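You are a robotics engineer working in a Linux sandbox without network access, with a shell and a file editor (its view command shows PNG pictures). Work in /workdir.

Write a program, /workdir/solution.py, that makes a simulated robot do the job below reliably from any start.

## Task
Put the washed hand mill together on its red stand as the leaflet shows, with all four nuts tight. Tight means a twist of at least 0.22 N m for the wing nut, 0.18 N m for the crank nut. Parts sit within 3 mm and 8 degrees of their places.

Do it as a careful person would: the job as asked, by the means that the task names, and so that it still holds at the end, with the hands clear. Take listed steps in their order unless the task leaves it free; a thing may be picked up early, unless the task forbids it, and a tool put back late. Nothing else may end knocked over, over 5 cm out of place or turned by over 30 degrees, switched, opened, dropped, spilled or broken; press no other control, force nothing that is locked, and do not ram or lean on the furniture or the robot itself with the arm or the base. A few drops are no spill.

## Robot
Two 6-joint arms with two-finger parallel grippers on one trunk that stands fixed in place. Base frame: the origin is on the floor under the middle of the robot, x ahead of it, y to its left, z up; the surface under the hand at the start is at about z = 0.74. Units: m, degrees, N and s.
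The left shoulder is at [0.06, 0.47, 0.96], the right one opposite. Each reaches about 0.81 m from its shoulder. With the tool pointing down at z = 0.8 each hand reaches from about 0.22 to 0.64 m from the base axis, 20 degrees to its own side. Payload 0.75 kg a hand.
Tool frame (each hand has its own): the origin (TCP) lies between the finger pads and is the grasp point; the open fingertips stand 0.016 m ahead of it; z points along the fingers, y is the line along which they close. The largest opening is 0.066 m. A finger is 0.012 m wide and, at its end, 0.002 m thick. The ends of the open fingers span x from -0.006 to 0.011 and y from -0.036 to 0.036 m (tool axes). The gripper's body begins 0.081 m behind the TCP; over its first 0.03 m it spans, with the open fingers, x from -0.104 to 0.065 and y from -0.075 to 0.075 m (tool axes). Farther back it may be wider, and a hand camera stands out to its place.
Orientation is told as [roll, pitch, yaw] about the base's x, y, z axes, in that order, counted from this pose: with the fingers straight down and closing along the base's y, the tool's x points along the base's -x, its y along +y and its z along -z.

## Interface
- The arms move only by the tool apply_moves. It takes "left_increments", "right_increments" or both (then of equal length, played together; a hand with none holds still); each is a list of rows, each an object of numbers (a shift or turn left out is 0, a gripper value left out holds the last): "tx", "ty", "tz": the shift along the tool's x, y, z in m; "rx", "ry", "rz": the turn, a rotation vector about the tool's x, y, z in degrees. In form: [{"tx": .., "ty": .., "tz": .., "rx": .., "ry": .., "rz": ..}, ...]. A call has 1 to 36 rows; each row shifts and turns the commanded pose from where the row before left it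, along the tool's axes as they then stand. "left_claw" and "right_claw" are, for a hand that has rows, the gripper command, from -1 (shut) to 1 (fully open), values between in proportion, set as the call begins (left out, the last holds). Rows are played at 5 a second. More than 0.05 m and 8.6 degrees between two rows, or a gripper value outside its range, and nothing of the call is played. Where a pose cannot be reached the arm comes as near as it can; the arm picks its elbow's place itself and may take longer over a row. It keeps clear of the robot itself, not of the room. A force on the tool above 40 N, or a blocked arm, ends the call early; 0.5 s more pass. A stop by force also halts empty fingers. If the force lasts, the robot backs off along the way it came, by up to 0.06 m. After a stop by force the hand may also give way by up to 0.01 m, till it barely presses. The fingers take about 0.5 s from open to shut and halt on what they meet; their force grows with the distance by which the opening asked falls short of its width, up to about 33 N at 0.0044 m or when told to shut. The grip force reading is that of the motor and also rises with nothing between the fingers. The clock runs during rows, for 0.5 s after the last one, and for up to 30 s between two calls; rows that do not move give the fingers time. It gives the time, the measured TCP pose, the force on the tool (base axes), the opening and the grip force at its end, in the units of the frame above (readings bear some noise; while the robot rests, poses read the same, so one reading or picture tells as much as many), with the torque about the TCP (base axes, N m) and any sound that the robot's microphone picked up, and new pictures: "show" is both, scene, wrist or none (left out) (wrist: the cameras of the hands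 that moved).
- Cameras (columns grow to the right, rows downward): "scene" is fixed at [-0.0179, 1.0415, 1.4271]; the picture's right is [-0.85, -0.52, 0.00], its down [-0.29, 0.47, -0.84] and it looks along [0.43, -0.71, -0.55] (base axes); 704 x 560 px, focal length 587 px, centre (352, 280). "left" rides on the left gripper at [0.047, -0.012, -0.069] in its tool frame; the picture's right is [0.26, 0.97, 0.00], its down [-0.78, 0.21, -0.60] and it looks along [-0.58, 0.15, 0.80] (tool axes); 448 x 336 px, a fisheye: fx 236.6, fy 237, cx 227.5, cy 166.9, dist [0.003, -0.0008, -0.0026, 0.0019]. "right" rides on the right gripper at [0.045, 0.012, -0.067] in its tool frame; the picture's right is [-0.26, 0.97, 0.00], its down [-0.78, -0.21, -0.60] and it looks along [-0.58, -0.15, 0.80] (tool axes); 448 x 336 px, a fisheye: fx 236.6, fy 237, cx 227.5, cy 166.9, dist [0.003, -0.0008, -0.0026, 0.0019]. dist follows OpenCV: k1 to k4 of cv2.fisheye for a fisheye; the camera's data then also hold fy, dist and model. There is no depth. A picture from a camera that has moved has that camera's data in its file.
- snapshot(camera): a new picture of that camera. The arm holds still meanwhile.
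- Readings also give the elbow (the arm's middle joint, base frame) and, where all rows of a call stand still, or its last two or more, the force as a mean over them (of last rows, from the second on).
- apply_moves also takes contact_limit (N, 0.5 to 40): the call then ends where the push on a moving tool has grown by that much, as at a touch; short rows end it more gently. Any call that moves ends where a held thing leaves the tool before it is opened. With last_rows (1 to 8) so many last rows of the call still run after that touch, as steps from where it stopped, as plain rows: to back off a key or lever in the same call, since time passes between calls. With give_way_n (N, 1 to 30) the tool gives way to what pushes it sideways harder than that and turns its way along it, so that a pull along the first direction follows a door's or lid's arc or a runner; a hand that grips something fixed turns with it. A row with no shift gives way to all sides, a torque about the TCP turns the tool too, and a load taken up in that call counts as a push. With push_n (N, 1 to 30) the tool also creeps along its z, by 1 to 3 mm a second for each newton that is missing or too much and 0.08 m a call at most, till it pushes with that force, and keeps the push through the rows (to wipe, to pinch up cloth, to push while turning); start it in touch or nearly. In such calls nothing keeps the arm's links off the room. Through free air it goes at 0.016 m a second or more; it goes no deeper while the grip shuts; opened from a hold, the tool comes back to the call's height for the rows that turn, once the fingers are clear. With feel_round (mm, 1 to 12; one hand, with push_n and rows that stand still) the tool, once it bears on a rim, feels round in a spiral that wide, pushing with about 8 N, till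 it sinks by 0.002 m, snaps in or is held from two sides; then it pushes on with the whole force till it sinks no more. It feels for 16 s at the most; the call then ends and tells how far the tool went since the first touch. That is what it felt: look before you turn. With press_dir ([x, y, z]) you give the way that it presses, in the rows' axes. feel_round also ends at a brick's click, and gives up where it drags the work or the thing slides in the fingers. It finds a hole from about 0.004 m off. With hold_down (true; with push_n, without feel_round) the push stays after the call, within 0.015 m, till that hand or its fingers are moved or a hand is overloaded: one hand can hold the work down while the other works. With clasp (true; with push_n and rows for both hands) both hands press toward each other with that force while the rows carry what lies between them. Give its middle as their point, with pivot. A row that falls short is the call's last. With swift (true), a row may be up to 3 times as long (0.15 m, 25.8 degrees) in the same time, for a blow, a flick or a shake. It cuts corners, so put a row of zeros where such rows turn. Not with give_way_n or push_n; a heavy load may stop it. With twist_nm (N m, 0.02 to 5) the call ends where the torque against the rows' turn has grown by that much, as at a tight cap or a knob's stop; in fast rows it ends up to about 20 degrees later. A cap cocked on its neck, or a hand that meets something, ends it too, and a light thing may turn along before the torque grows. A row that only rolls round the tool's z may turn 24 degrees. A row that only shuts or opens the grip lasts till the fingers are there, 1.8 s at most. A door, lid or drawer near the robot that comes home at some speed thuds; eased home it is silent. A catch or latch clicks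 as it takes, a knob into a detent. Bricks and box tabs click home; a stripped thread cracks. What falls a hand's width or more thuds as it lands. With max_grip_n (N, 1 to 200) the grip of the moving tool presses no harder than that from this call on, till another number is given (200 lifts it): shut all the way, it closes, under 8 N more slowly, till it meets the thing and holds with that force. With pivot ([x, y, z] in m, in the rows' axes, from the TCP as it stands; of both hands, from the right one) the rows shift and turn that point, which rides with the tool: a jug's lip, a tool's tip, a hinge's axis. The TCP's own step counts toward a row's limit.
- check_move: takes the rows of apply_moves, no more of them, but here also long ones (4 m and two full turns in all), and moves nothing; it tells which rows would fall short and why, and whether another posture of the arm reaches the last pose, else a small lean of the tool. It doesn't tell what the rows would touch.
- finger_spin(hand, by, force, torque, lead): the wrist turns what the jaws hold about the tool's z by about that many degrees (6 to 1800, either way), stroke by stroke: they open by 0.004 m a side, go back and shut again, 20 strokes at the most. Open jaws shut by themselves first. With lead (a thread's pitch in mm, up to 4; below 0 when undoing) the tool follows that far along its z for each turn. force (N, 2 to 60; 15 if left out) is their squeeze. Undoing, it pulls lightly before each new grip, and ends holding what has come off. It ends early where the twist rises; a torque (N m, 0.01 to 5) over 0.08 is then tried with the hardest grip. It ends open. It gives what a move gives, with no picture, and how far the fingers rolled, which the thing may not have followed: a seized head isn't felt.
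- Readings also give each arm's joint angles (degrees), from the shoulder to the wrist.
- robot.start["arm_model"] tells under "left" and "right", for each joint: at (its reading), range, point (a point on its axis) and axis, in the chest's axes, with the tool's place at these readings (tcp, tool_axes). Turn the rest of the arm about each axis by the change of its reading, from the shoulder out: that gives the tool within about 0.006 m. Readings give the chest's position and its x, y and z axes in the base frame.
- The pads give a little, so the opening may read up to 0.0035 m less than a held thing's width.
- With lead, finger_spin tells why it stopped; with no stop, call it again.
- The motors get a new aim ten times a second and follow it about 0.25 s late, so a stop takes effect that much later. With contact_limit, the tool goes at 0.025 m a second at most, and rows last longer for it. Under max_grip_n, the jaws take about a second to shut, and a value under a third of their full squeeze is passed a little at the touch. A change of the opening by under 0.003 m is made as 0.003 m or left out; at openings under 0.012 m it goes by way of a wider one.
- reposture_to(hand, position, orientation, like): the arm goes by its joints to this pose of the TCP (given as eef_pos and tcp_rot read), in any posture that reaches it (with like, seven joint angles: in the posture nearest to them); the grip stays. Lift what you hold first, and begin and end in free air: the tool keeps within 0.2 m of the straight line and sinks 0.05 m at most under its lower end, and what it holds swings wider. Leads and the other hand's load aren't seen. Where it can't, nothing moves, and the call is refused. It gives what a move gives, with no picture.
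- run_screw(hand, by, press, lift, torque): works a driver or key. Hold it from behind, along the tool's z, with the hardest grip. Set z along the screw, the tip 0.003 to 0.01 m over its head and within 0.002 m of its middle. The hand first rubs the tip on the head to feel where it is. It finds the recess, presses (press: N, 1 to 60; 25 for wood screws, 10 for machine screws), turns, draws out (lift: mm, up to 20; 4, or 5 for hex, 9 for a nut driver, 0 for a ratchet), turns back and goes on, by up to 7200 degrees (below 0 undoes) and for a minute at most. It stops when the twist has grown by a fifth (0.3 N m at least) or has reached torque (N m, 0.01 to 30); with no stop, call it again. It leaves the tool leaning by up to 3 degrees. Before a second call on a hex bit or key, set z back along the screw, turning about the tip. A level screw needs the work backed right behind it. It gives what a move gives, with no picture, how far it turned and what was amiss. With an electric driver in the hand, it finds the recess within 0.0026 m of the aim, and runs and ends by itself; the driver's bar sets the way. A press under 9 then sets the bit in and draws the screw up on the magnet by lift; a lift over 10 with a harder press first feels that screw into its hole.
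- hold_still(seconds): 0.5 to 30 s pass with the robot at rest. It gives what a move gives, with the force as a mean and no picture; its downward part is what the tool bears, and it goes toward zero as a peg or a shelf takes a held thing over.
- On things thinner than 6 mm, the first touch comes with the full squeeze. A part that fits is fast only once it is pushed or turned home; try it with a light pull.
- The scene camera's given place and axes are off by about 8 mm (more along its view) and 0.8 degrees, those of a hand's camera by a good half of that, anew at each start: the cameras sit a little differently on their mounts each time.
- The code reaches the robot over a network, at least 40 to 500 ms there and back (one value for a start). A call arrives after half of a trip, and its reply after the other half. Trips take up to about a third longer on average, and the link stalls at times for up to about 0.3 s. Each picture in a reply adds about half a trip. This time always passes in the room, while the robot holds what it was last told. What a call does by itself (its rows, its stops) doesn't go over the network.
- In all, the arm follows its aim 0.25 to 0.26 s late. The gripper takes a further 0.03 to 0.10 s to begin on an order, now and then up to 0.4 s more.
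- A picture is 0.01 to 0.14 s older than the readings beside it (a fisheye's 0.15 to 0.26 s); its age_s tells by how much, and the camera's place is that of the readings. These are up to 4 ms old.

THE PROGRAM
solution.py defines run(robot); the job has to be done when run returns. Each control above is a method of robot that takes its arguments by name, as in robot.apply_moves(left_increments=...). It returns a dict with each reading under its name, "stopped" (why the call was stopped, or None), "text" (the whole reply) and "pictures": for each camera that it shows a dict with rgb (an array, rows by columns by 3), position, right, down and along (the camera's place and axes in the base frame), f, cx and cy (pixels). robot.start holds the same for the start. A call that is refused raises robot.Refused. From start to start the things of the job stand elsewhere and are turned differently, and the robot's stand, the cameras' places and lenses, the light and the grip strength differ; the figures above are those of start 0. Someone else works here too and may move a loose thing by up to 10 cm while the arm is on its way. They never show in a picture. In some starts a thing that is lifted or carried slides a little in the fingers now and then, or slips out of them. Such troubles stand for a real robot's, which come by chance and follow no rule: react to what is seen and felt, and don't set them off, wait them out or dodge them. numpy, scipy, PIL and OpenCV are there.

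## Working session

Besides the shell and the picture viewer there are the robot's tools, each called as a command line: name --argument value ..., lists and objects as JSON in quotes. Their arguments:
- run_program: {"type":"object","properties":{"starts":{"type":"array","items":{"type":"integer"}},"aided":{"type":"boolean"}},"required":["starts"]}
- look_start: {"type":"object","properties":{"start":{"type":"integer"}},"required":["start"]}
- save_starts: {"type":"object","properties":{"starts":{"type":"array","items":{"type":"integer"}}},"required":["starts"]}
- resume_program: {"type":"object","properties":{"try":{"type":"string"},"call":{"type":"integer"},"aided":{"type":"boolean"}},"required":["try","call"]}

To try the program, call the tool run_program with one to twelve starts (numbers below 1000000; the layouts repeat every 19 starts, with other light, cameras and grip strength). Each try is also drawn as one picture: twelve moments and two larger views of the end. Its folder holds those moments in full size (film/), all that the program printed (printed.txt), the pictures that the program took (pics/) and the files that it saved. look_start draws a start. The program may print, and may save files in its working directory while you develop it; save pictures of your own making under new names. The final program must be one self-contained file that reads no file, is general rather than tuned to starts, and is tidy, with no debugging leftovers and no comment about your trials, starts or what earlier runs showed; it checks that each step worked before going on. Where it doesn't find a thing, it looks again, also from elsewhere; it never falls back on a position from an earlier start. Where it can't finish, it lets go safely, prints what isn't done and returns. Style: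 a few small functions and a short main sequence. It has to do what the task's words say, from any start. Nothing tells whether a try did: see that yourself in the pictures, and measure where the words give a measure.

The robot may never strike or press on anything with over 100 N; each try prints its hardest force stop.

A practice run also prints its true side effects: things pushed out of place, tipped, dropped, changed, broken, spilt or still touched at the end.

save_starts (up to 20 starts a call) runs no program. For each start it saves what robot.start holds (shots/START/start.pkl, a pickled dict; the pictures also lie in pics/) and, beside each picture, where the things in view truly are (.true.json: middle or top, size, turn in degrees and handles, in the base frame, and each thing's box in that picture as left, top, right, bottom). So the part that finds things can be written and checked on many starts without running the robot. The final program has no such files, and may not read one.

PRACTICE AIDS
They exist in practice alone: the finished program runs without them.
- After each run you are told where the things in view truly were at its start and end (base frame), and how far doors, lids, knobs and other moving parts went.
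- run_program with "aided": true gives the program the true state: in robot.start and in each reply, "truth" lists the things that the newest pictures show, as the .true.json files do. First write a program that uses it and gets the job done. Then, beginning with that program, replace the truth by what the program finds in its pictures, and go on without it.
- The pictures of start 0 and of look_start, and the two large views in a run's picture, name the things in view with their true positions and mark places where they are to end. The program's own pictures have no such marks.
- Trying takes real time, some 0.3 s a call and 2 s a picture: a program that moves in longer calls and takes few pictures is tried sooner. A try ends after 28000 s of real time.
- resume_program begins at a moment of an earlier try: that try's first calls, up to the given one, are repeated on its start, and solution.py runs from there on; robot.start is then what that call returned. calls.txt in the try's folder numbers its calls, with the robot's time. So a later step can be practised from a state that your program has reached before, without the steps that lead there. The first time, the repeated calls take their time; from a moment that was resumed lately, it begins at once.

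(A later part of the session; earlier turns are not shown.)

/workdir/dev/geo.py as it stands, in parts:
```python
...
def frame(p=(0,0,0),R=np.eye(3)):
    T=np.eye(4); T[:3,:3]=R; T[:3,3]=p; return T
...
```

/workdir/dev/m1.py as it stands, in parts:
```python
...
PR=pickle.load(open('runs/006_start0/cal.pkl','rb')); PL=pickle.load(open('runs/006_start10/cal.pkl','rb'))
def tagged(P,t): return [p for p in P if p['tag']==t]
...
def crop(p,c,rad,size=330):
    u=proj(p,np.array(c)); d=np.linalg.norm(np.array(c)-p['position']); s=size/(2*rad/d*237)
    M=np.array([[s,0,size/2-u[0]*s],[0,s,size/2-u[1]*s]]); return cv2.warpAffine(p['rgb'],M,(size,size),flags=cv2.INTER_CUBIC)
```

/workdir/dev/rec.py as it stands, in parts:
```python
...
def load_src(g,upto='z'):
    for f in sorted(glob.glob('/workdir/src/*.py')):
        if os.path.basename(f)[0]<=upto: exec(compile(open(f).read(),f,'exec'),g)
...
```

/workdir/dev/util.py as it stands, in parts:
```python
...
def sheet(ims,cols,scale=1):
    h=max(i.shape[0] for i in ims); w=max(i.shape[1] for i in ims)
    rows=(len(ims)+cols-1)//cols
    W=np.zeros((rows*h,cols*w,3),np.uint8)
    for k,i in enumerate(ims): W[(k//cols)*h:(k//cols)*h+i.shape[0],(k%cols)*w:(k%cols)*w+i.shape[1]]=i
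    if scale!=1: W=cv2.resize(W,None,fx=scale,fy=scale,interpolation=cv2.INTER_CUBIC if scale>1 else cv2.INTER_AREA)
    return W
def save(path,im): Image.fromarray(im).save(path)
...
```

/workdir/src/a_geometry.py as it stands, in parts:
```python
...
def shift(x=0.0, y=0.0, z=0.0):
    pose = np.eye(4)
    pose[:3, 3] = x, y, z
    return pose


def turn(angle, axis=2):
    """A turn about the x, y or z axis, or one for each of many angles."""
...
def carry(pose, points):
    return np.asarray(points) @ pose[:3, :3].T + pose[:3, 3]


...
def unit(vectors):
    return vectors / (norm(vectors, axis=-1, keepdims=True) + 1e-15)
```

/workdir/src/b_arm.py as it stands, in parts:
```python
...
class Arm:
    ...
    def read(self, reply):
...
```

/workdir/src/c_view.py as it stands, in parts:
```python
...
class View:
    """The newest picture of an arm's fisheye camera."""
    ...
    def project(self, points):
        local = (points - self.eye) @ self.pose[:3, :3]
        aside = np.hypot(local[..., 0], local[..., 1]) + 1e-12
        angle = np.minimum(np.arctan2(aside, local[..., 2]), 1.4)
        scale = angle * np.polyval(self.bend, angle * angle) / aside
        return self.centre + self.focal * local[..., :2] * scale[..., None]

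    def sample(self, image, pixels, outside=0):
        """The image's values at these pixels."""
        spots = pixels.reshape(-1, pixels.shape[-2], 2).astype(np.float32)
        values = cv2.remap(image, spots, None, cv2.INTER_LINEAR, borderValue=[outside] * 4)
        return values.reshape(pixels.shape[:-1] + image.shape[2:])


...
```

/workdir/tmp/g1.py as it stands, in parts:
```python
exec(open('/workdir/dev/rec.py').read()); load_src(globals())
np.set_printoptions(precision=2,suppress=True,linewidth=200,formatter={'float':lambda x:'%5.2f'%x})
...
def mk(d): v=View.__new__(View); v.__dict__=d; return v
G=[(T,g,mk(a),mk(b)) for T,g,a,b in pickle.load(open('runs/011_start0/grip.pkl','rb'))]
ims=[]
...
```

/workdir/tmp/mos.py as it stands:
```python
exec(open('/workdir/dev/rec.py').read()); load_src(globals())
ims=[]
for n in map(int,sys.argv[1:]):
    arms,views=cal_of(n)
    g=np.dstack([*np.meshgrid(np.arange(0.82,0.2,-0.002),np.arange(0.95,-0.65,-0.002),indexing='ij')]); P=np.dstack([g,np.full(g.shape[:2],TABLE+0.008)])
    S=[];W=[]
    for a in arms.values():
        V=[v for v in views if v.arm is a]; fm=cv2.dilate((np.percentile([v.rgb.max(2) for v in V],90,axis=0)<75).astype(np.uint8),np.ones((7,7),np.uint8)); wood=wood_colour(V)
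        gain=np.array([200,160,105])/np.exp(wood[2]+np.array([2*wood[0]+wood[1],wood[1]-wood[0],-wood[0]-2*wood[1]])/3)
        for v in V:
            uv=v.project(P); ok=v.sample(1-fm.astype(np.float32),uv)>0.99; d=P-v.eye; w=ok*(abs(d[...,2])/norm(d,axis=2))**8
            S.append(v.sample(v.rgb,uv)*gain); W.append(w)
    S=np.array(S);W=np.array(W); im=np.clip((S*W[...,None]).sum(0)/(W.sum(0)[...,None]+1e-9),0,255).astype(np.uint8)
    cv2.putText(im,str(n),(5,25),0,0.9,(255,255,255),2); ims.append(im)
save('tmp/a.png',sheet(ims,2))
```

View /workdir/start0/pics/000_scene.png

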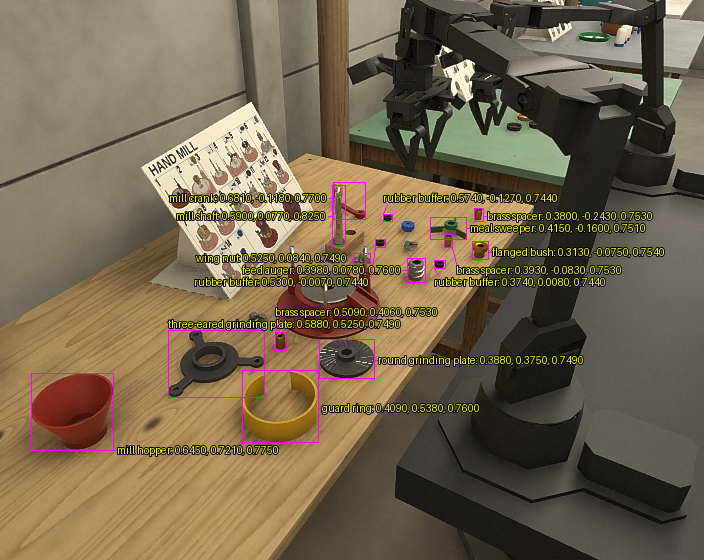

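```bash
cd /workdir && cat tmp/f1.py tmp/f2.py tmp/f3.py tmp/f4.py tmp/f5.py; time python3 tmp/mos.py 0 3 4 9
```

```text
exec(open('/workdir/dev/m1.py').read())
ims=[]
def bush(ri,rb,zf,rf,h): return Shape(lathe([(ri,0),(rb,0),(rb,zf),(rf,zf),(rf,h),(ri,h)],36))
d=dict(ri=6.5,rb=11,zf=18,rf=16,h=28); ims+=go('bush',bush,d,list(d),[0.313,-0.075,0.74],tagged(PR,'bush'),pose=(0,1),show=(0,2))[0]
def tube(ri,ro,h): return Shape(lathe([(ri,0),(ro,0),(ro,h),(ri,h)],36))
d=dict(ri=4.7,ro=9,h=26); ims+=go('spacer',tube,d,list(d),[0.38,-0.243,0.74],tagged(PR,'spacer'),pose=(0,1),show=(0,2))[0]
d=dict(ri=4.7,ro=11,h=9); ims+=go('buffer',tube,d,list(d),[0.374,0.008,0.74],tagged(PR,'buffer'),pose=(0,1),show=(0,2))[0]
def nut(ri,rb,zf,rf,h): return Shape(lathe([(ri,0),(rb,0),(rb,zf),(rf,zf),(rf,h),(ri,h)],36))
d=dict(ri=4,rb=9,zf=6,rf=15,h=16); ims+=go('nut',nut,d,list(d),[0.515,-0.095,0.74],tagged(PR,'nut'),pose=(0,1),show=(2,5),rng=0.03)[0]
def sweeper(hx,ro,z0,z1,r0,r1,t,zb): return Shape(lathe([(hx,z0,6),(ro,z0),(ro,z1),(hx,z1,6)],36),*[b for a in(0,120,240) for b in(box(r0,r1,t,0,zb,turn(a)),)])
d=dict(hx=8.5,ro=14.5,z0=14,z1=23,r0=18,r1=49,t=2,zb=18); ims+=go('sweeper',sweeper,d,list(d),[0.415,-0.16,0.74],tagged(PR,'sweeper'),range(0,120,6),show=(0,1,2,3),rng=0.02)[0]
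def auger(hx,ro,h): return Shape(lathe([(hx,0,6),(ro,0),(ro,h),(hx,h,6)],36))
d=dict(hx=8.5,ro=14.5,h=40); ims+=go('auger',auger,d,list(d),[0.398,0.078,0.74],tagged(PR,'auger')[:2]+tagged(PR,'auger')[5:],range(0,60,6),show=(0,2))[0]
def crank(hx,ro,h,t,w,L,rk,zk): return Shape(lathe([(hx,0,6),(ro,0),(ro,h),(hx,h,6)],36),box(ro-2,L+6,w,0,t),lathe([(0,t),(6,t),(rk,zk),(8,58),(0,60)],24,at=(L,0)))
d=dict(hx=5.5,ro=13,h=12,t=5,w=7,L=90,rk=11.5,zk=42); ims+=go('crank',crank,d,list(d),[0.681-0.044*0.94,-0.118+0.044*0.34,0.74],tagged(PR,'crank'),range(-30,-10,2),show=(1,3))[0]
save('tmp/a.png',sheet(ims,4))
exec(open('/workdir/dev/m1.py').read())
ims=[]
def rot(s,a): return tr(turn(a),s[0]),s[1]
def stand(rb,zb,rd,zd,rf,zf,rh,R,rp,zp,rs,zs,Rb,ab):
    c=lambda r,a:(r*np.cos(np.radians(a)),r*np.sin(np.radians(a)))
    return Shape(lathe([(rh,zb),(rh+1,0),(rb,0),(rb,zb),(rd,zb),(rd,zd),(rf,zd),(rf,zf),(rh,zf)],72),
      *[lathe([(0,zb),(rp,zb),(rp,zp),(rs,zp),(rs,zs),(0,zs)],18,c(R,a)) for a in(0,120,240)],
      *[lathe([(0,zb),(6,zb),(6,zb+3),(0,zb+3)],12,c(Rb,ab+a)) for a in(0,90,180,270)],step=0.003)
d=dict(rb=100,zb=8,rd=60,zd=36,rf=51,zf=39,rh=12.3,R=82,rp=10,zp=55,rs=4,zs=105,Rb=85,ab=20)
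P=tagged(PL,'stand')
p=P[0]
for z in (0.775,0.78): print(onplane(p,np.array([[248,160],[185,157],[311,157]])/1.1,z))
print(onplane(p,np.array([[178,76],[279,51],[330,160],[186,191],[235,28]])/1.1,0.75))
T=frame([0.47,0.25,0.74]); T=coarse(stand(**d),T,P[:6],0.03,range(-12,13,3),0.002)
d,T=fitdims(stand,d,list(d),T,P,R=10,sigs=(6,5,4,3,2,1.3,0.9,0.7,0.6,0.6))
ims+=[overlay(P[i],[(stand(**d),T)],size=660) for i in (0,2,5,7)]
save('tmp/a.png',sheet(ims,2))
exec(open('/workdir/dev/m1.py').read())
ims=[]
c=lambda r,a:(r*np.cos(np.radians(a)),r*np.sin(np.radians(a)))
def rplate(hx,ro,t,t2,rh,h): return Shape(lathe([(hx,0,6),(ro,0),(ro,t),(rh,t2),(rh,h),(hx,h,6)],48))
d=dict(hx=8.5,ro=48,t=8,t2=8,rh=16,h=18); ims+=go('rplate',rplate,d,list(d),[0.344,0.395,0.74],tagged(PL,'round grinding plate'),range(0,60,6),show=(0,1,2))[0]
def eplate(ri,ro,t,rc,h,R,re,rh,w,te): return Shape(lathe([(ri,0),(ro,0),(ro,t),(rc,t),(rc,h),(ri,h)],48),*[lathe([(rh,0),(re,0),(re,te),(rh,te)],24,c(R,a)) for a in(0,120,240)],*[box(ro-2,R-re+3,w,0,te,turn(a)) for a in(0,120,240)])
d=dict(ri=22,ro=48,t=8,rc=27,h=19,R=82,re=12,rh=5,w=7.5,te=7); ims+=go('eplate',eplate,d,list(d),[0.609,0.496,0.74],tagged(PL,'three-eared grinding plate'),range(-160,-140,3),show=(1,2,4),rng=0.03)[0]
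def guard(ri,ro,h,a): return Shape(lathe([(ri,0),(ro,0),(ro,h),(ri,h)],48,arc=(a-180,180-a)))
d=dict(ri=53.5,ro=57.5,h=40,a=21); ims+=go('guard',guard,d,list(d),[0.335,0.603,0.74],tagged(PL,'guard ring'),range(0,360,10),show=(0,1,2))[0]
def hopper(ri,ro,zn,zi,rt,rti,h): return Shape(lathe([(ri,0),(ro,0),(ro,zn),(rt,h),(rti,h),(ri,zi)],48))
d=dict(ri=28,ro=31,zn=10,zi=10,rt=56,rti=53,h=70); ims+=go('hopper',hopper,d,list(d),[0.592,0.712,0.74],tagged(PL,'mill hopper'),pose=(0,1),show=(0,1,5))[0]
def wing(ri,ro,h,t,x1,z1,x2,z2,x3,z3,x4,z4,z0,x5):
    o=[(ro-1,z0),(x1,z1),(x2,z2),(x3,z3),(x4,z4),(x5,h-1)]
    return Shape(lathe([(ri,0),(ro,0),(ro,h),(ri,h)],24),slab(o,-t,t),slab(o,-t,t,turn(180)),step=0.001)
d=dict(ri=4,ro=9,h=12,t=1.5,x1=18,z1=10,x2=19.5,z2=20,x3=17,z3=23,x4=12,z4=22,z0=2,x5=6.5)
best=None
P=tagged(PL,'wing nut')
for yaw in (77,-103):
    R0=(turn(yaw)@turn(90,0))[:3,:3]; pos=np.array([0.364,0.048,0.749])-R0@[0,0,0.0115]
    im,dd,T=go('wing',wing,d,list(d),pos,P,range(-6,7,3),R0=R0,pose=range(6),show=(1,2,4),rng=0.004); ims+=im; print(T)
save('tmp/a.png',sheet(ims,6,0.8))
exec(open('/workdir/dev/m1.py').read())
ims=[]
c=lambda r,a:(r*np.cos(np.radians(a)),r*np.sin(np.radians(a)))
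def eplate(ri,ro,t,rc,h,R,re,rh,w,te): return Shape(lathe([(ri,0),(ro,0),(ro,t),(rc,t),(rc,h),(ri,h)],48),*[lathe([(rh,0),(re,0),(re,te),(rh,te)],24,c(R,a)) for a in(0,120,240)],*[box(ro-2,R-re+3,w,0,te,turn(a)) for a in(0,120,240)])
d=dict(ri=24,ro=50,t=7,rc=29,h=19,R=82,re=12,rh=5,w=7.5,te=7); ims+=go('eplate',eplate,d,list(d),[0.5969,0.5218,0.74],tagged(PL,'three-eared grinding plate'),range(0,120,2),show=(1,2),rng=0.003,size=500)[0]
ims+=[crop(p,[0.54,0.079,0.825],0.11,500) for p in tagged(PL,'shaft')]
ims+=[crop(p,[0.54,0.079,0.825],0.11,500) for p in tagged(PL,'wing nut')[:1]]
save('tmp/a.png',sheet(ims,3))
exec(open('/workdir/dev/m1.py').read())
ims=[]
c=lambda r,a:(r*np.cos(np.radians(a)),r*np.sin(np.radians(a)))
P=tagged(PL,'shaft')
def block(x0,x1,w,h,xh,rh,rc,hc): return Shape(box(x0,x1,w,0,h),lathe([(rh,h-0.01),(rh+.01,h-0.01),(rh+0.01,h+0.01),(rh,h+0.01)],24,(xh,0)),lathe([(0,h),(rc,h),(rc,h+hc),(0,h+hc)],24))
for h in (28,34,40):
    d=dict(x0=-22,x1=68,w=22,h=h,xh=46,rh=11.5,rc=14,hc=4); im,d,T=go('block',block,d,list(d),[0.54,0.079,0.74],P,(-90,),show=(0,),rng=0.008,size=400); ims+=im
def shaft(rc,z0,z1,hx,z2,h2,z3,rt,z4): return Shape(lathe([(0,z0),(rc,z0),(rc,z1),(hx,z1,6),(hx,z2,6),(h2,z2,6),(h2,z3,6),(rt,z3),(rt,z4),(0,z4)],36))
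for yaw in (-90,-60):
    d=dict(rc=14,z0=34,z1=38,hx=8,z2=137,h2=5,z3=150,rt=4,z4=167); im,d,T2=go('shaft',shaft,d,list(d),T[:3,3],P,(yaw,),show=(0,3,5),rng=0.001,size=400); ims+=im
def crank(hx,ro,h,t,w,L,rk,zk,a): 
    V,Q=lathe([(hx,0,6),(ro,0),(ro,h),(hx,h,6)],36)
    return Shape((tr(turn(a),V),Q),box(ro-2,L+6,w,0,t),lathe([(0,t),(6,t),(rk,zk),(8,58),(0,60)],24,at=(L,0)))
for a in (0,30):
    d=dict(hx=5.8,ro=13,h=13.5,t=5.5,w=6.7,L=90,rk=12.8,zk=39,a=a); ims+=go('crank',crank,d,list(d),[0.681-0.044*0.94,-0.118+0.044*0.34,0.74],tagged(PR,'crank'),range(-30,-10,2),show=(1,),size=400)[0]
save('tmp/a.png',sheet(ims,4))
real	0m7.292s
user	0m6.529s
sys	0m1.062s
```

View /workdir/tmp/a.png

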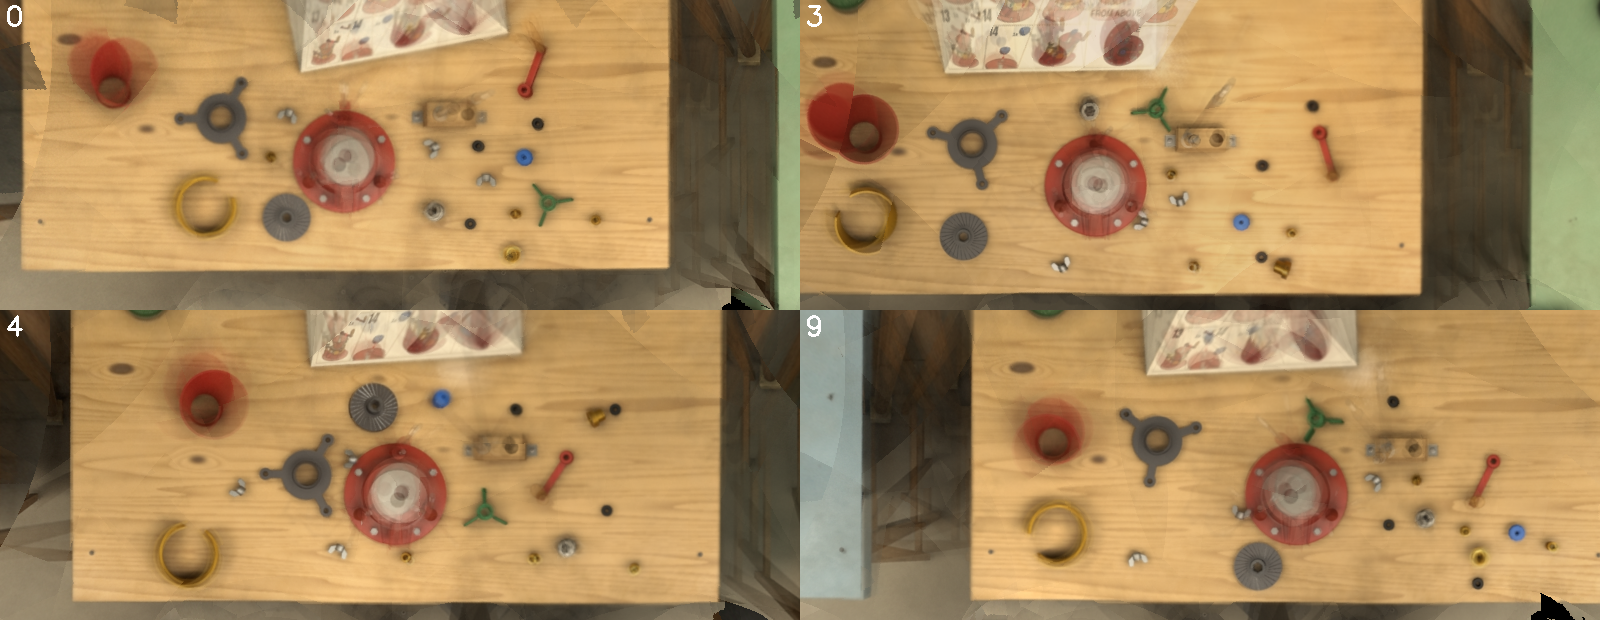

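```bash
cd /workdir && cat > tmp/g2.py <<'E'
exec(open('/workdir/dev/rec.py').read()); load_src(globals())
def mk(d): v=View.__new__(View); v.__dict__=d; return v
G=[(T,g,mk(a),mk(b)) for T,g,a,b in pickle.load(open('runs/011_start0/grip.pkl','rb'))]
ims=[]
for k in (3,4,5):
    T,g,va,vb=G[k]; im=cv2.resize((255*(va.rgb/255)**0.6).astype(np.uint8),None,fx=1.2,fy=1.2,interpolation=cv2.INTER_CUBIC)
    for s in(-1,1):
        for z in(16,0,-16,-32,-48):
            for x in(-6,6):
                u=(va.project(carry(T,np.array([x*MM,s*g/2,z*MM])))+0.5)*1.2-0.5; cv2.circle(im,(int(u[0]),int(u[1])),2,(255,255,0),-1)
    ims.append(im); print(g,carry(inv(T),va.eye)/MM)
for k in (0,1,3):
    T,g,va,vb=G[k];e=carry(inv(T),vb.eye); print(e/MM)
    ax=0 if abs(e[1])>abs(e[0]) else 1
    u,z=np.meshgrid(np.arange(-80,80,0.3),np.arange(-95,26,0.3)); P=np.zeros(u.shape+(3,)); P[...,ax]=u*MM; P[...,2]=z*MM
    if ax==0: P[...,1]=np.sign(e[1])*g/2
    im=(255*(vb.sample(vb.rgb,vb.project(carry(T,P)))/255)**0.6).astype(np.uint8)
    for t in range(-60,80,20):
        x=int((t+80)/0.3); im[::4,x]=(255,255,0); cv2.putText(im,str(t),(x-10,10),0,0.35,(255,255,0))
    for t in range(-80,21,20):
        y=int((t+95)/0.3); im[y,::4]=(255,255,0); cv2.putText(im,str(t),(2,y),0,0.35,(255,255,0))
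    ims.append(im)
save('tmp/a.png',sheet(ims,3))
E
python3 tmp/g2.py
```

```text
0.066 [ 54.42518197 -11.62033096 -80.20768697]
0.033 [ 54.3303863  -11.53154613 -80.09535474]
0.0 [ 54.34800062 -11.60951355 -80.41641625]
[ 217.50489873 -124.11328716  -73.81211173]
[121.41209315 219.40114562 -66.3242475 ]
[-219.10760896  122.14005981  -67.73884594]
```

View /workdir/tmp/a.png

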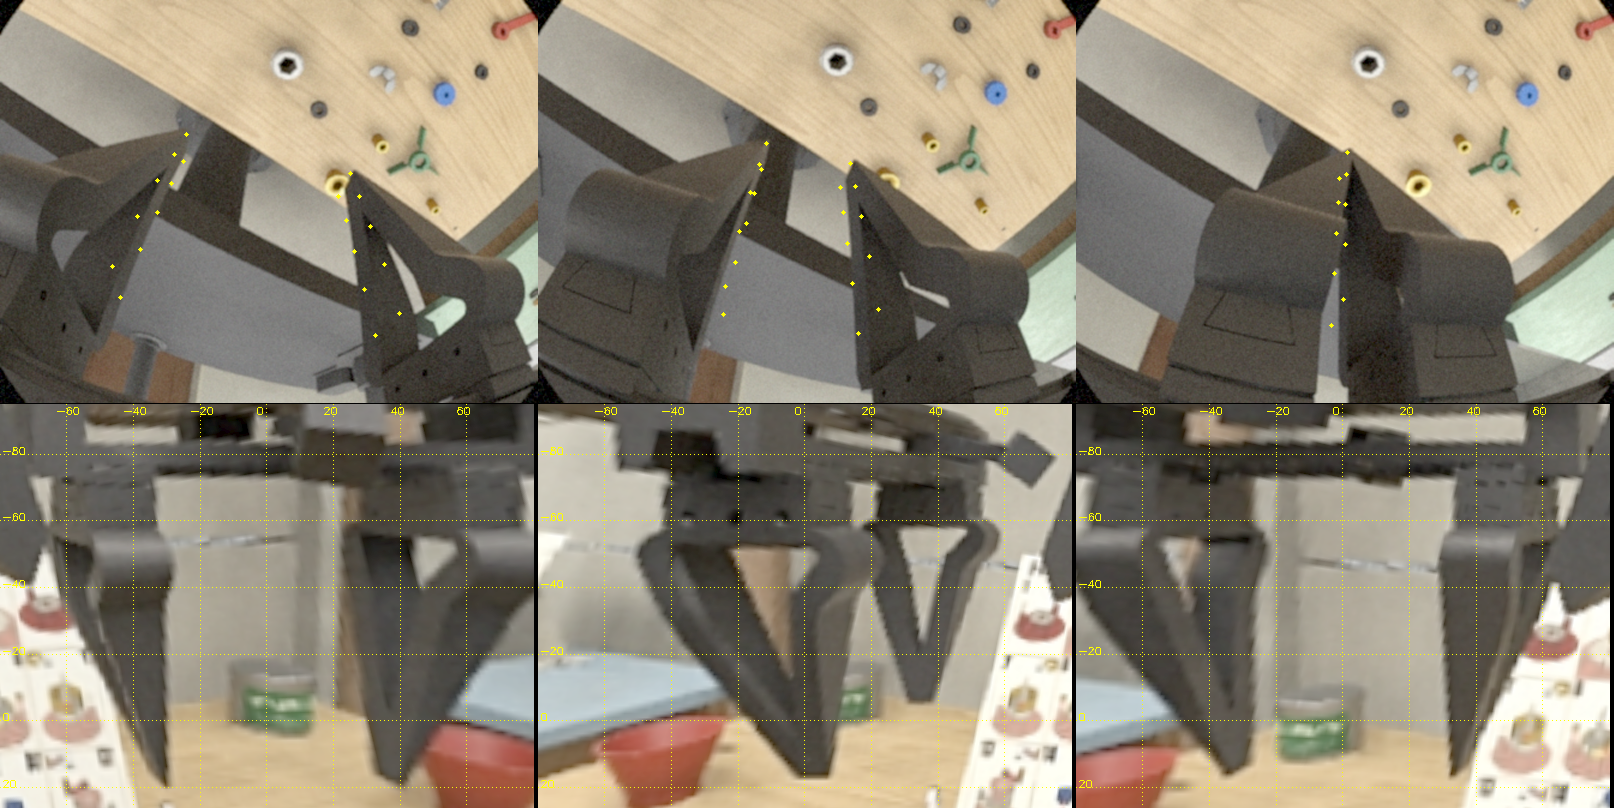

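```bash
cd /workdir && cat > tmp/c1.py <<'E'
exec(open('/workdir/dev/m1.py').read())
ims=[crop(p,[0.398,0.078,0.76],0.035,260) for p in tagged(PR,'auger')[:6]]+[crop(p,[0.415,-0.16,0.75],0.06,260) for p in tagged(PR,'sweeper')[:6]]+[crop(p,[0.364,0.048,0.749],0.028,260) for p in tagged(PL,'wing nut')[:6]]+[crop(p,[0.47,0.25,0.78],0.125,260) for p in tagged(PL,'stand')[:6]]
save('tmp/a.png',sheet(ims,6))
E
python3 tmp/c1.py; python3 - <<'E'
import json,glob
for n in range(19):
    T={}
    for f in glob.glob(f'/workdir/shots/{n}/pics/*.true.json'):
        for t in json.load(open(f))['things']: T[(t['name'],tuple(t['centre']))]=t
    print(n,[(t['name'][:6],t['tilt'],t['foot_top_z']) for t in T.values() if t['name']!='mill shaft' and (t['foot_top_z'][0]>0.7405 or t['tilt'] not in((0,90) if t['name']=='wing nut' else (0,)))],len(T))
E
```

```text
0 [] 16
1 [] 16
2 [] 16
3 [('flange', 74, [0.735, 0.774])] 16
4 [('flange', 74, [0.728, 0.78])] 16
5 [('flange', 0, [0.748, 0.776])] 16
6 [] 16
7 [('flange', 0, [0.749, 0.777])] 16
8 [] 16
9 [] 16
10 [('mill c', 2, [0.74, 0.803])] 16
11 [] 16
12 [] 16
13 [] 16
14 [] 16
15 [] 16
16 [] 16
17 [] 16
18 [] 16
```

View /workdir/tmp/a.png

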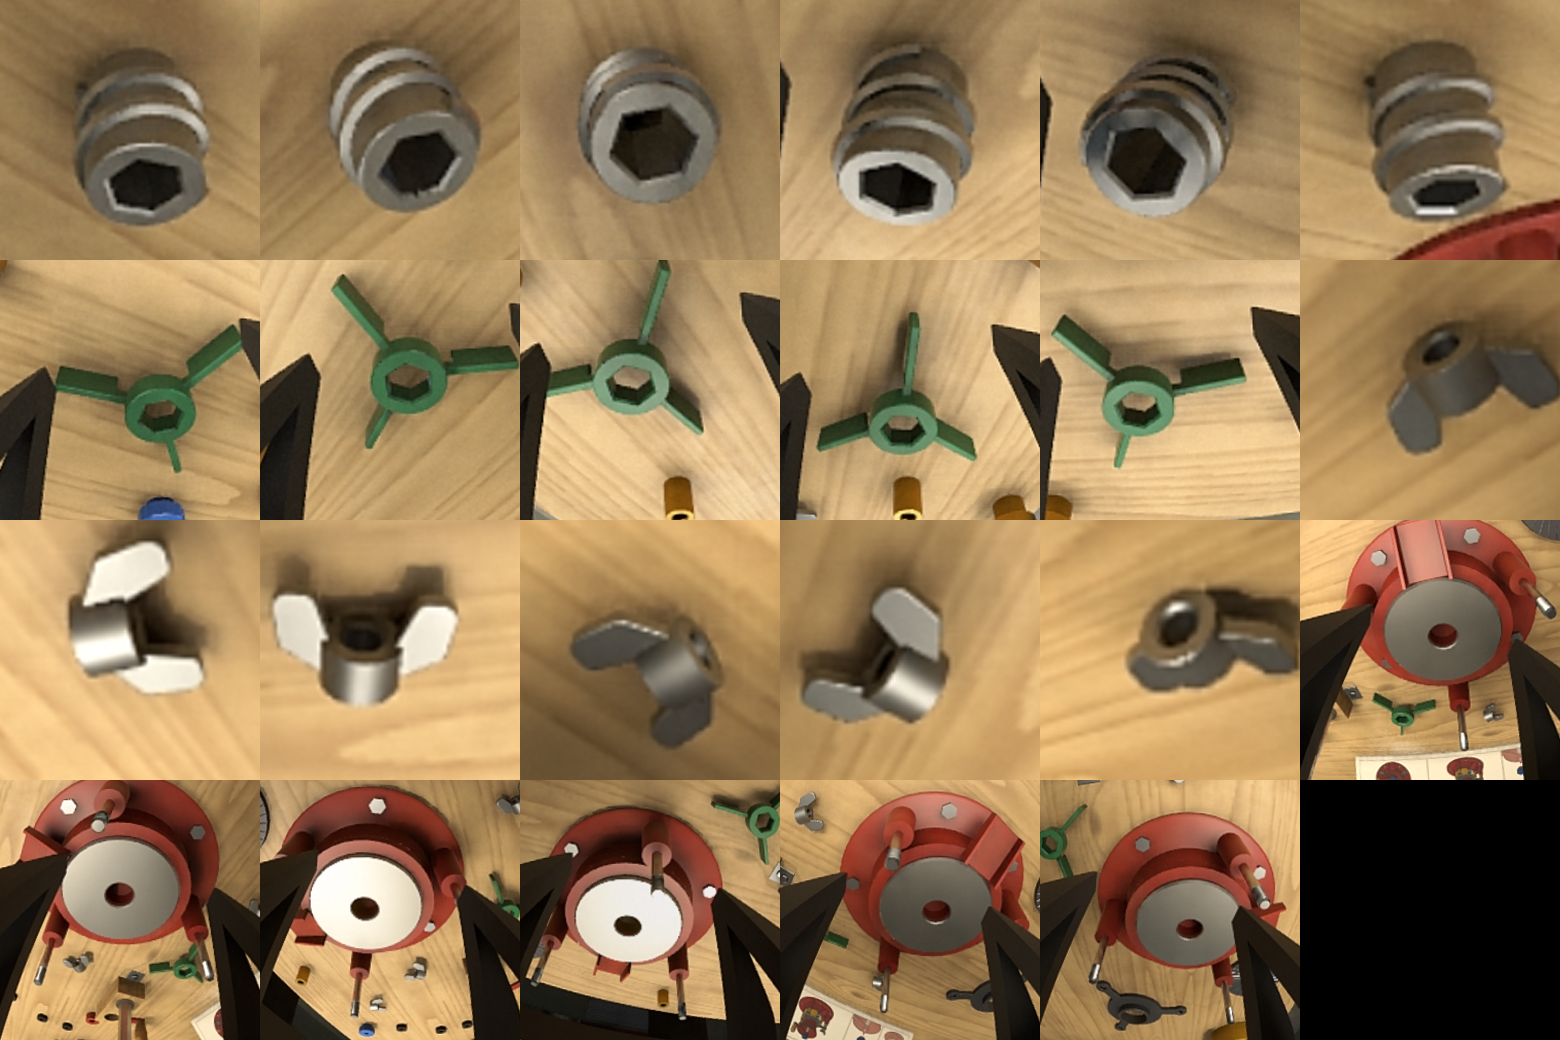

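```bash
cd /workdir && cat > src/d_shape.py <<'E'


# ---------------------------------------------------------------- shapes

def lathe(*profile, at=(0, 0), count=36):
    """A solid of rings (radius, z). A third number makes a ring a hexagon, with that radius to its flats."""
    angle = np.arange(count) * 2 * np.pi / count
    radii = [r / np.cos(angle % (60 * DEG) - 30 * DEG) if hexagon else r for r, _, *hexagon in profile]
    return np.array([np.c_[at[0] + r * np.cos(angle), at[1] + r * np.sin(angle), np.full(count, ring[1])]
                     for r, ring in zip(radii, profile)])


def loft(sections):
    """A solid through convex sections, closed at both ends."""
    sections = np.array(sections, float)
    ends = np.broadcast_to(sections.mean(1, keepdims=True), sections.shape)
    return np.concatenate([ends[:1], sections, ends[-1:]])


def slab(outline, half):
    return loft([[(x, y, z) for x, z in outline] for y in (-half, half)])


def box(x0, x1, half, z0, z1):
    return slab([(x0, z0), (x1, z0), (x1, z1), (x0, z1)], half)


def around(solid, *degrees):
    return [carry(turn(angle * DEG), solid) for angle in degrees]


def fractions(count):
    return (np.arange(count) + 0.5) / count


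class Shape:
    """Solids as triangles, as samples of their edges and as points all over their skin."""

    def __init__(self, *solids, step=2 * MM):
        quads, edges = [], []
        for a in solids:
            b = np.roll(a, -1, 1)
            c, d = np.roll(b, -1, 0), np.roll(a, -1, 0)
            normal = np.cross(c - a, d - b)
            outward = np.sign((normal * a).sum())
            normal = unit(normal) * outward
            quads.append(np.stack([a, b, c, d][::int(outward)], 2).reshape(-1, 4, 3) * MM)
            edges += [np.stack([a * MM, end * MM, normal, np.roll(normal, 1, axis)], 2).reshape(-1, 4, 3)
                      for axis, end in enumerate((b, d))]
        quads, edges = np.concatenate(quads), np.concatenate(edges)
        self.triangles = np.concatenate([quads[:, :3], quads[:, [0, 2, 3]]])
        self.skin = np.vstack([self.sprinkle(*quad, 0.8 * step) for quad in quads])
        self.centre = (self.skin.min(0) + self.skin.max(0)) / 2
        self.radius = norm(self.skin - self.centre, axis=1).max()
        start, end, left, right = edges.transpose(1, 0, 2)
        length, bend = norm(end - start, axis=1), (left * right).sum(1)
        real = (bend < 0.9999) & (length > 0.2 * MM) & (norm(left, axis=1) * norm(right, axis=1) > 0.5)
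        counts = np.maximum(np.round(length / step), 1).astype(int) * real
        which = np.repeat(np.arange(len(edges)), counts)
        self.points = start[which] + np.concatenate([fractions(n) for n in counts if n])[:, None] * (end - start)[which]
        self.tangents, self.sides, self.sharp = unit(end - start)[which], edges[which, 2:], bend[which] < 0.8
        self.weights = np.minimum(length[which] / counts[which] / step, 1)

    @staticmethod
    def sprinkle(a, b, c, d, step):
        u = fractions(int(np.ceil(max(norm(b - a), norm(c - d)) / step)))[:, None, None]
        v = fractions(int(np.ceil(max(norm(d - a), norm(c - b)) / step)))[:, None]
        return ((a + u * (b - a)) * (1 - v) + (d + u * (c - d)) * v).reshape(-1, 3)

    def hides(self, eye, points):
        """Which of the points it hides from an eye; all in its own frame."""
        sight, hidden = points - eye, np.zeros(len(points), bool)
        along = np.clip(sight @ (self.centre - eye) / (sight * sight).sum(1), 0, 1)
        near = np.flatnonzero(norm(eye + along[:, None] * sight - self.centre, axis=1) < self.radius)
        if len(near):
            corners = self.triangles - eye
            duals = np.cross(np.roll(corners, -1, 1), np.roll(corners, -2, 1))
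            volume = (duals[:, 0] * corners[:, 0]).sum(1)
            duals = (duals[volume < -1e-13] / volume[volume < -1e-13, None, None]).transpose(1, 0, 2)
            for some in np.array_split(near, len(near) // 200 + 1):
                shares = duals.astype(np.float32) @ sight[some].T.astype(np.float32)
                behind = shares.sum(0) > 1 + 0.5 * MM / norm(sight[some], axis=1)
                hidden[some] = ((shares.min(0) > 0.001) & behind).any(0)
        return hidden

    def outline(self, eye):
        """The edge samples on its silhouette and on creases that face the eye."""
        facing = ((eye - self.points)[:, None] * self.sides).sum(2) > 0
        return np.flatnonzero((facing[:, 0] != facing[:, 1]) | (self.sharp & facing[:, 0]))


class Thing:
    """A shape at a pose."""

    def __init__(self, shape, pose, kind=None):
        self.shape, self.pose, self.kind = shape, pose, kind

    @property
    def centre(self):
        return carry(self.pose, self.shape.centre)

    @property
    def skin(self):
        return carry(self.pose, self.shape.skin)

    def hides(self, eye, points):
        back = inv(self.pose)
        return self.shape.hides(carry(back, eye), carry(back, points))
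E
cat > src/e_models.py <<'E'


# ---------------------------------------------------------------- the mill and the gripper

POST = 82
WING = [(7.4, 1.7), (17.8, 9), (19.3, 19.5), (17.2, 22), (11.1, 22), (6.7, 10.5)]
SHAPES = {
    'stand': Shape(lathe((13, 0), (102, 0), (102, 8), (64, 8), (64, 44), (51.5, 44), (51.5, 50), (13, 50), count=72),
                   *around(lathe((0, 8), (11.5, 8), (11.5, 60), (4, 60), (4, 114), (0, 114), at=(POST, 0), count=18),
                           0, 120, 240)),
    'block': Shape(box(-23, 77, 22, 0, 30), lathe((13, 29), (13.1, 29), (13.1, 30.1), (13, 30.1), at=(52, 0))),
    'bush': Shape(lathe((7.45, 0), (11.7, 0), (11.7, 18), (17, 18), (17, 28), (7.45, 28))),
    'shaft': Shape(lathe((0, 0), (6.4, 0), (6.4, 26), (14, 26), (14, 29), (7.5, 29, 6), (7.5, 139, 6), (4.7, 139, 6),
                         (4.7, 151, 6), (4, 151), (4, 163), (0, 163))),
    'sweeper': Shape(lathe((8.7, 11, 6), (16, 11), (16, 23), (8.7, 23, 6)),
                     *around(box(20, 49, 2, 0, 16), 30, 150, 270), *around(box(15, 21, 2, 12, 15.9), 30, 150, 270)),
    'round plate': Shape(lathe((8.9, 0, 6), (48, 0), (48, 7.3), (15.6, 7.3), (15.6, 18), (8.9, 18, 6), count=48)),
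    'auger': Shape(lathe((8.5, 0, 6), (15, 0), (15, 40), (8.5, 40, 6))),
    'guard': Shape(loft(around(np.array([(54, 0, 0), (58, 0, 0), (58, 0, 40), (54, 0, 40)]), *np.linspace(-157, 157, 48)))),
    'spacer': Shape(lathe((5.1, 0), (9, 0), (9, 26), (5.1, 26))),
    'eared plate': Shape(lathe((24, 0), (50, 0), (50, 7), (29, 7), (29, 19), (24, 19), count=48),
                         *around(lathe((5.3, 0), (12, 0), (12, 7), (5.3, 7), at=(POST, 0), count=24), 0, 120, 240),
                         *around(box(48, 73, 7.7, 0, 7), 0, 120, 240)),
    'buffer': Shape(lathe((4.95, 0), (11, 0), (11, 9), (4.95, 9))),
    'wing nut': Shape(lathe((4.2, 0), (8.4, 0), (8.4, 11.5), (4.2, 11.5), count=24),
                      *around(slab(WING, 1.5), 0, 180), step=1.5 * MM),
    'hopper': Shape(lathe((30, 0), (33, 0), (33, 12), (56, 70), (53, 70), (30, 12), count=48)),
    'crank': Shape(lathe((5.8, 0, 6), (13, 0), (13, 13.5), (5.8, 13.5, 6)), box(11, 96, 6.7, 0, 5.5),
                   lathe((0, 5.5), (6, 5.5), (12.7, 37), (8, 58), (0, 60), at=(89.5, 0), count=24)),
    'crank nut': Shape(lathe((4.1, 0), (10.6, 0), (10.6, 6.4), (15.7, 6.4), (15.7, 18), (4.1, 18))),
}
FINGER = loft([[(x0, y0, z), (x1, y0, z), (x1, y1, z), (x0, y1, z)] for x0, x1, y0, y1, z in
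               [(-3, 8, 0, 2, 16), (-24, 28, 1, 22, -42), (-24, 28, 1, 26, -52), (-16, 20, 1, 28, -57), (-16, 20, 1, 30, -75)]])
FINGERS = Shape(FINGER, step=4 * MM), Shape(FINGER * (1, -1, 1), step=4 * MM)


def fingers(tool, gap):
    return [Thing(shape, tool @ shift(y=side * gap / 2)) for shape, side in zip(FINGERS, (1, -1))]
E
cat > tmp/g3.py <<'E'
exec(open('/workdir/dev/rec.py').read()); t0=time.time(); load_src(globals()); print(time.time()-t0,{k:(len(s.triangles),len(s.points),len(s.skin)) for k,s in SHAPES.items()})
def mk(d): v=View.__new__(View); v.__dict__=d; return v
G=[(T,g,mk(a),mk(b)) for T,g,a,b in pickle.load(open('runs/011_start0/grip.pkl','rb'))]
ims=[]
def draw(v,things,s,c,size):
    M=np.array([[s,0,size[0]/2-c[0]*s],[0,s,size[1]/2-c[1]*s]]); im=cv2.warpAffine((255*(v.rgb/255)**0.6).astype(np.uint8),M,size,flags=cv2.INTER_CUBIC)
    for t in things:
        P=carry(t.pose,t.shape.points[t.shape.outline(carry(inv(t.pose),v.eye))])
        for o in things: P=P[~o.hides(v.eye,P)]
        for x in (v.project(P)-c)*s+np.array(size)/2: cv2.circle(im,(int(x[0]*16),int(x[1]*16)),20,(0,255,255),-1,cv2.LINE_AA,4)
    return im
for k in (3,4,5):
    T,g,va,vb=G[k]; ims.append(draw(va,fingers(T,g),1.2,(224,200),(530,340)))
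for k in (0,1,2,3,5,6):
    T,g,va,vb=G[k]; ims.append(draw(vb,fingers(T,g),3,vb.project(carry(T,[0,0,-0.03])),(530,340)))
save('tmp/a.png',sheet(ims,3))
E
python3 tmp/g3.py
```

```text
0.4516880512237549 {'stand': (1800, 8226, 63666), 'block': (320, 564, 15704), 'bush': (432, 1224, 2952), 'shaft': (864, 1446, 5726), 'sweeper': (480, 768, 6504), 'round plate': (576, 966, 11424), 'auger': (288, 984, 3624), 'guard': (400, 2492, 13441), 'spacer': (288, 1080, 1440), 'eared plate': (1248, 2932, 17568), 'buffer': (288, 432, 1224), 'wing nut': (288, 644, 3152), 'hopper': (576, 4272, 21792), 'crank': (560, 1486, 11904), 'crank nut': (432, 864, 2520)}
```

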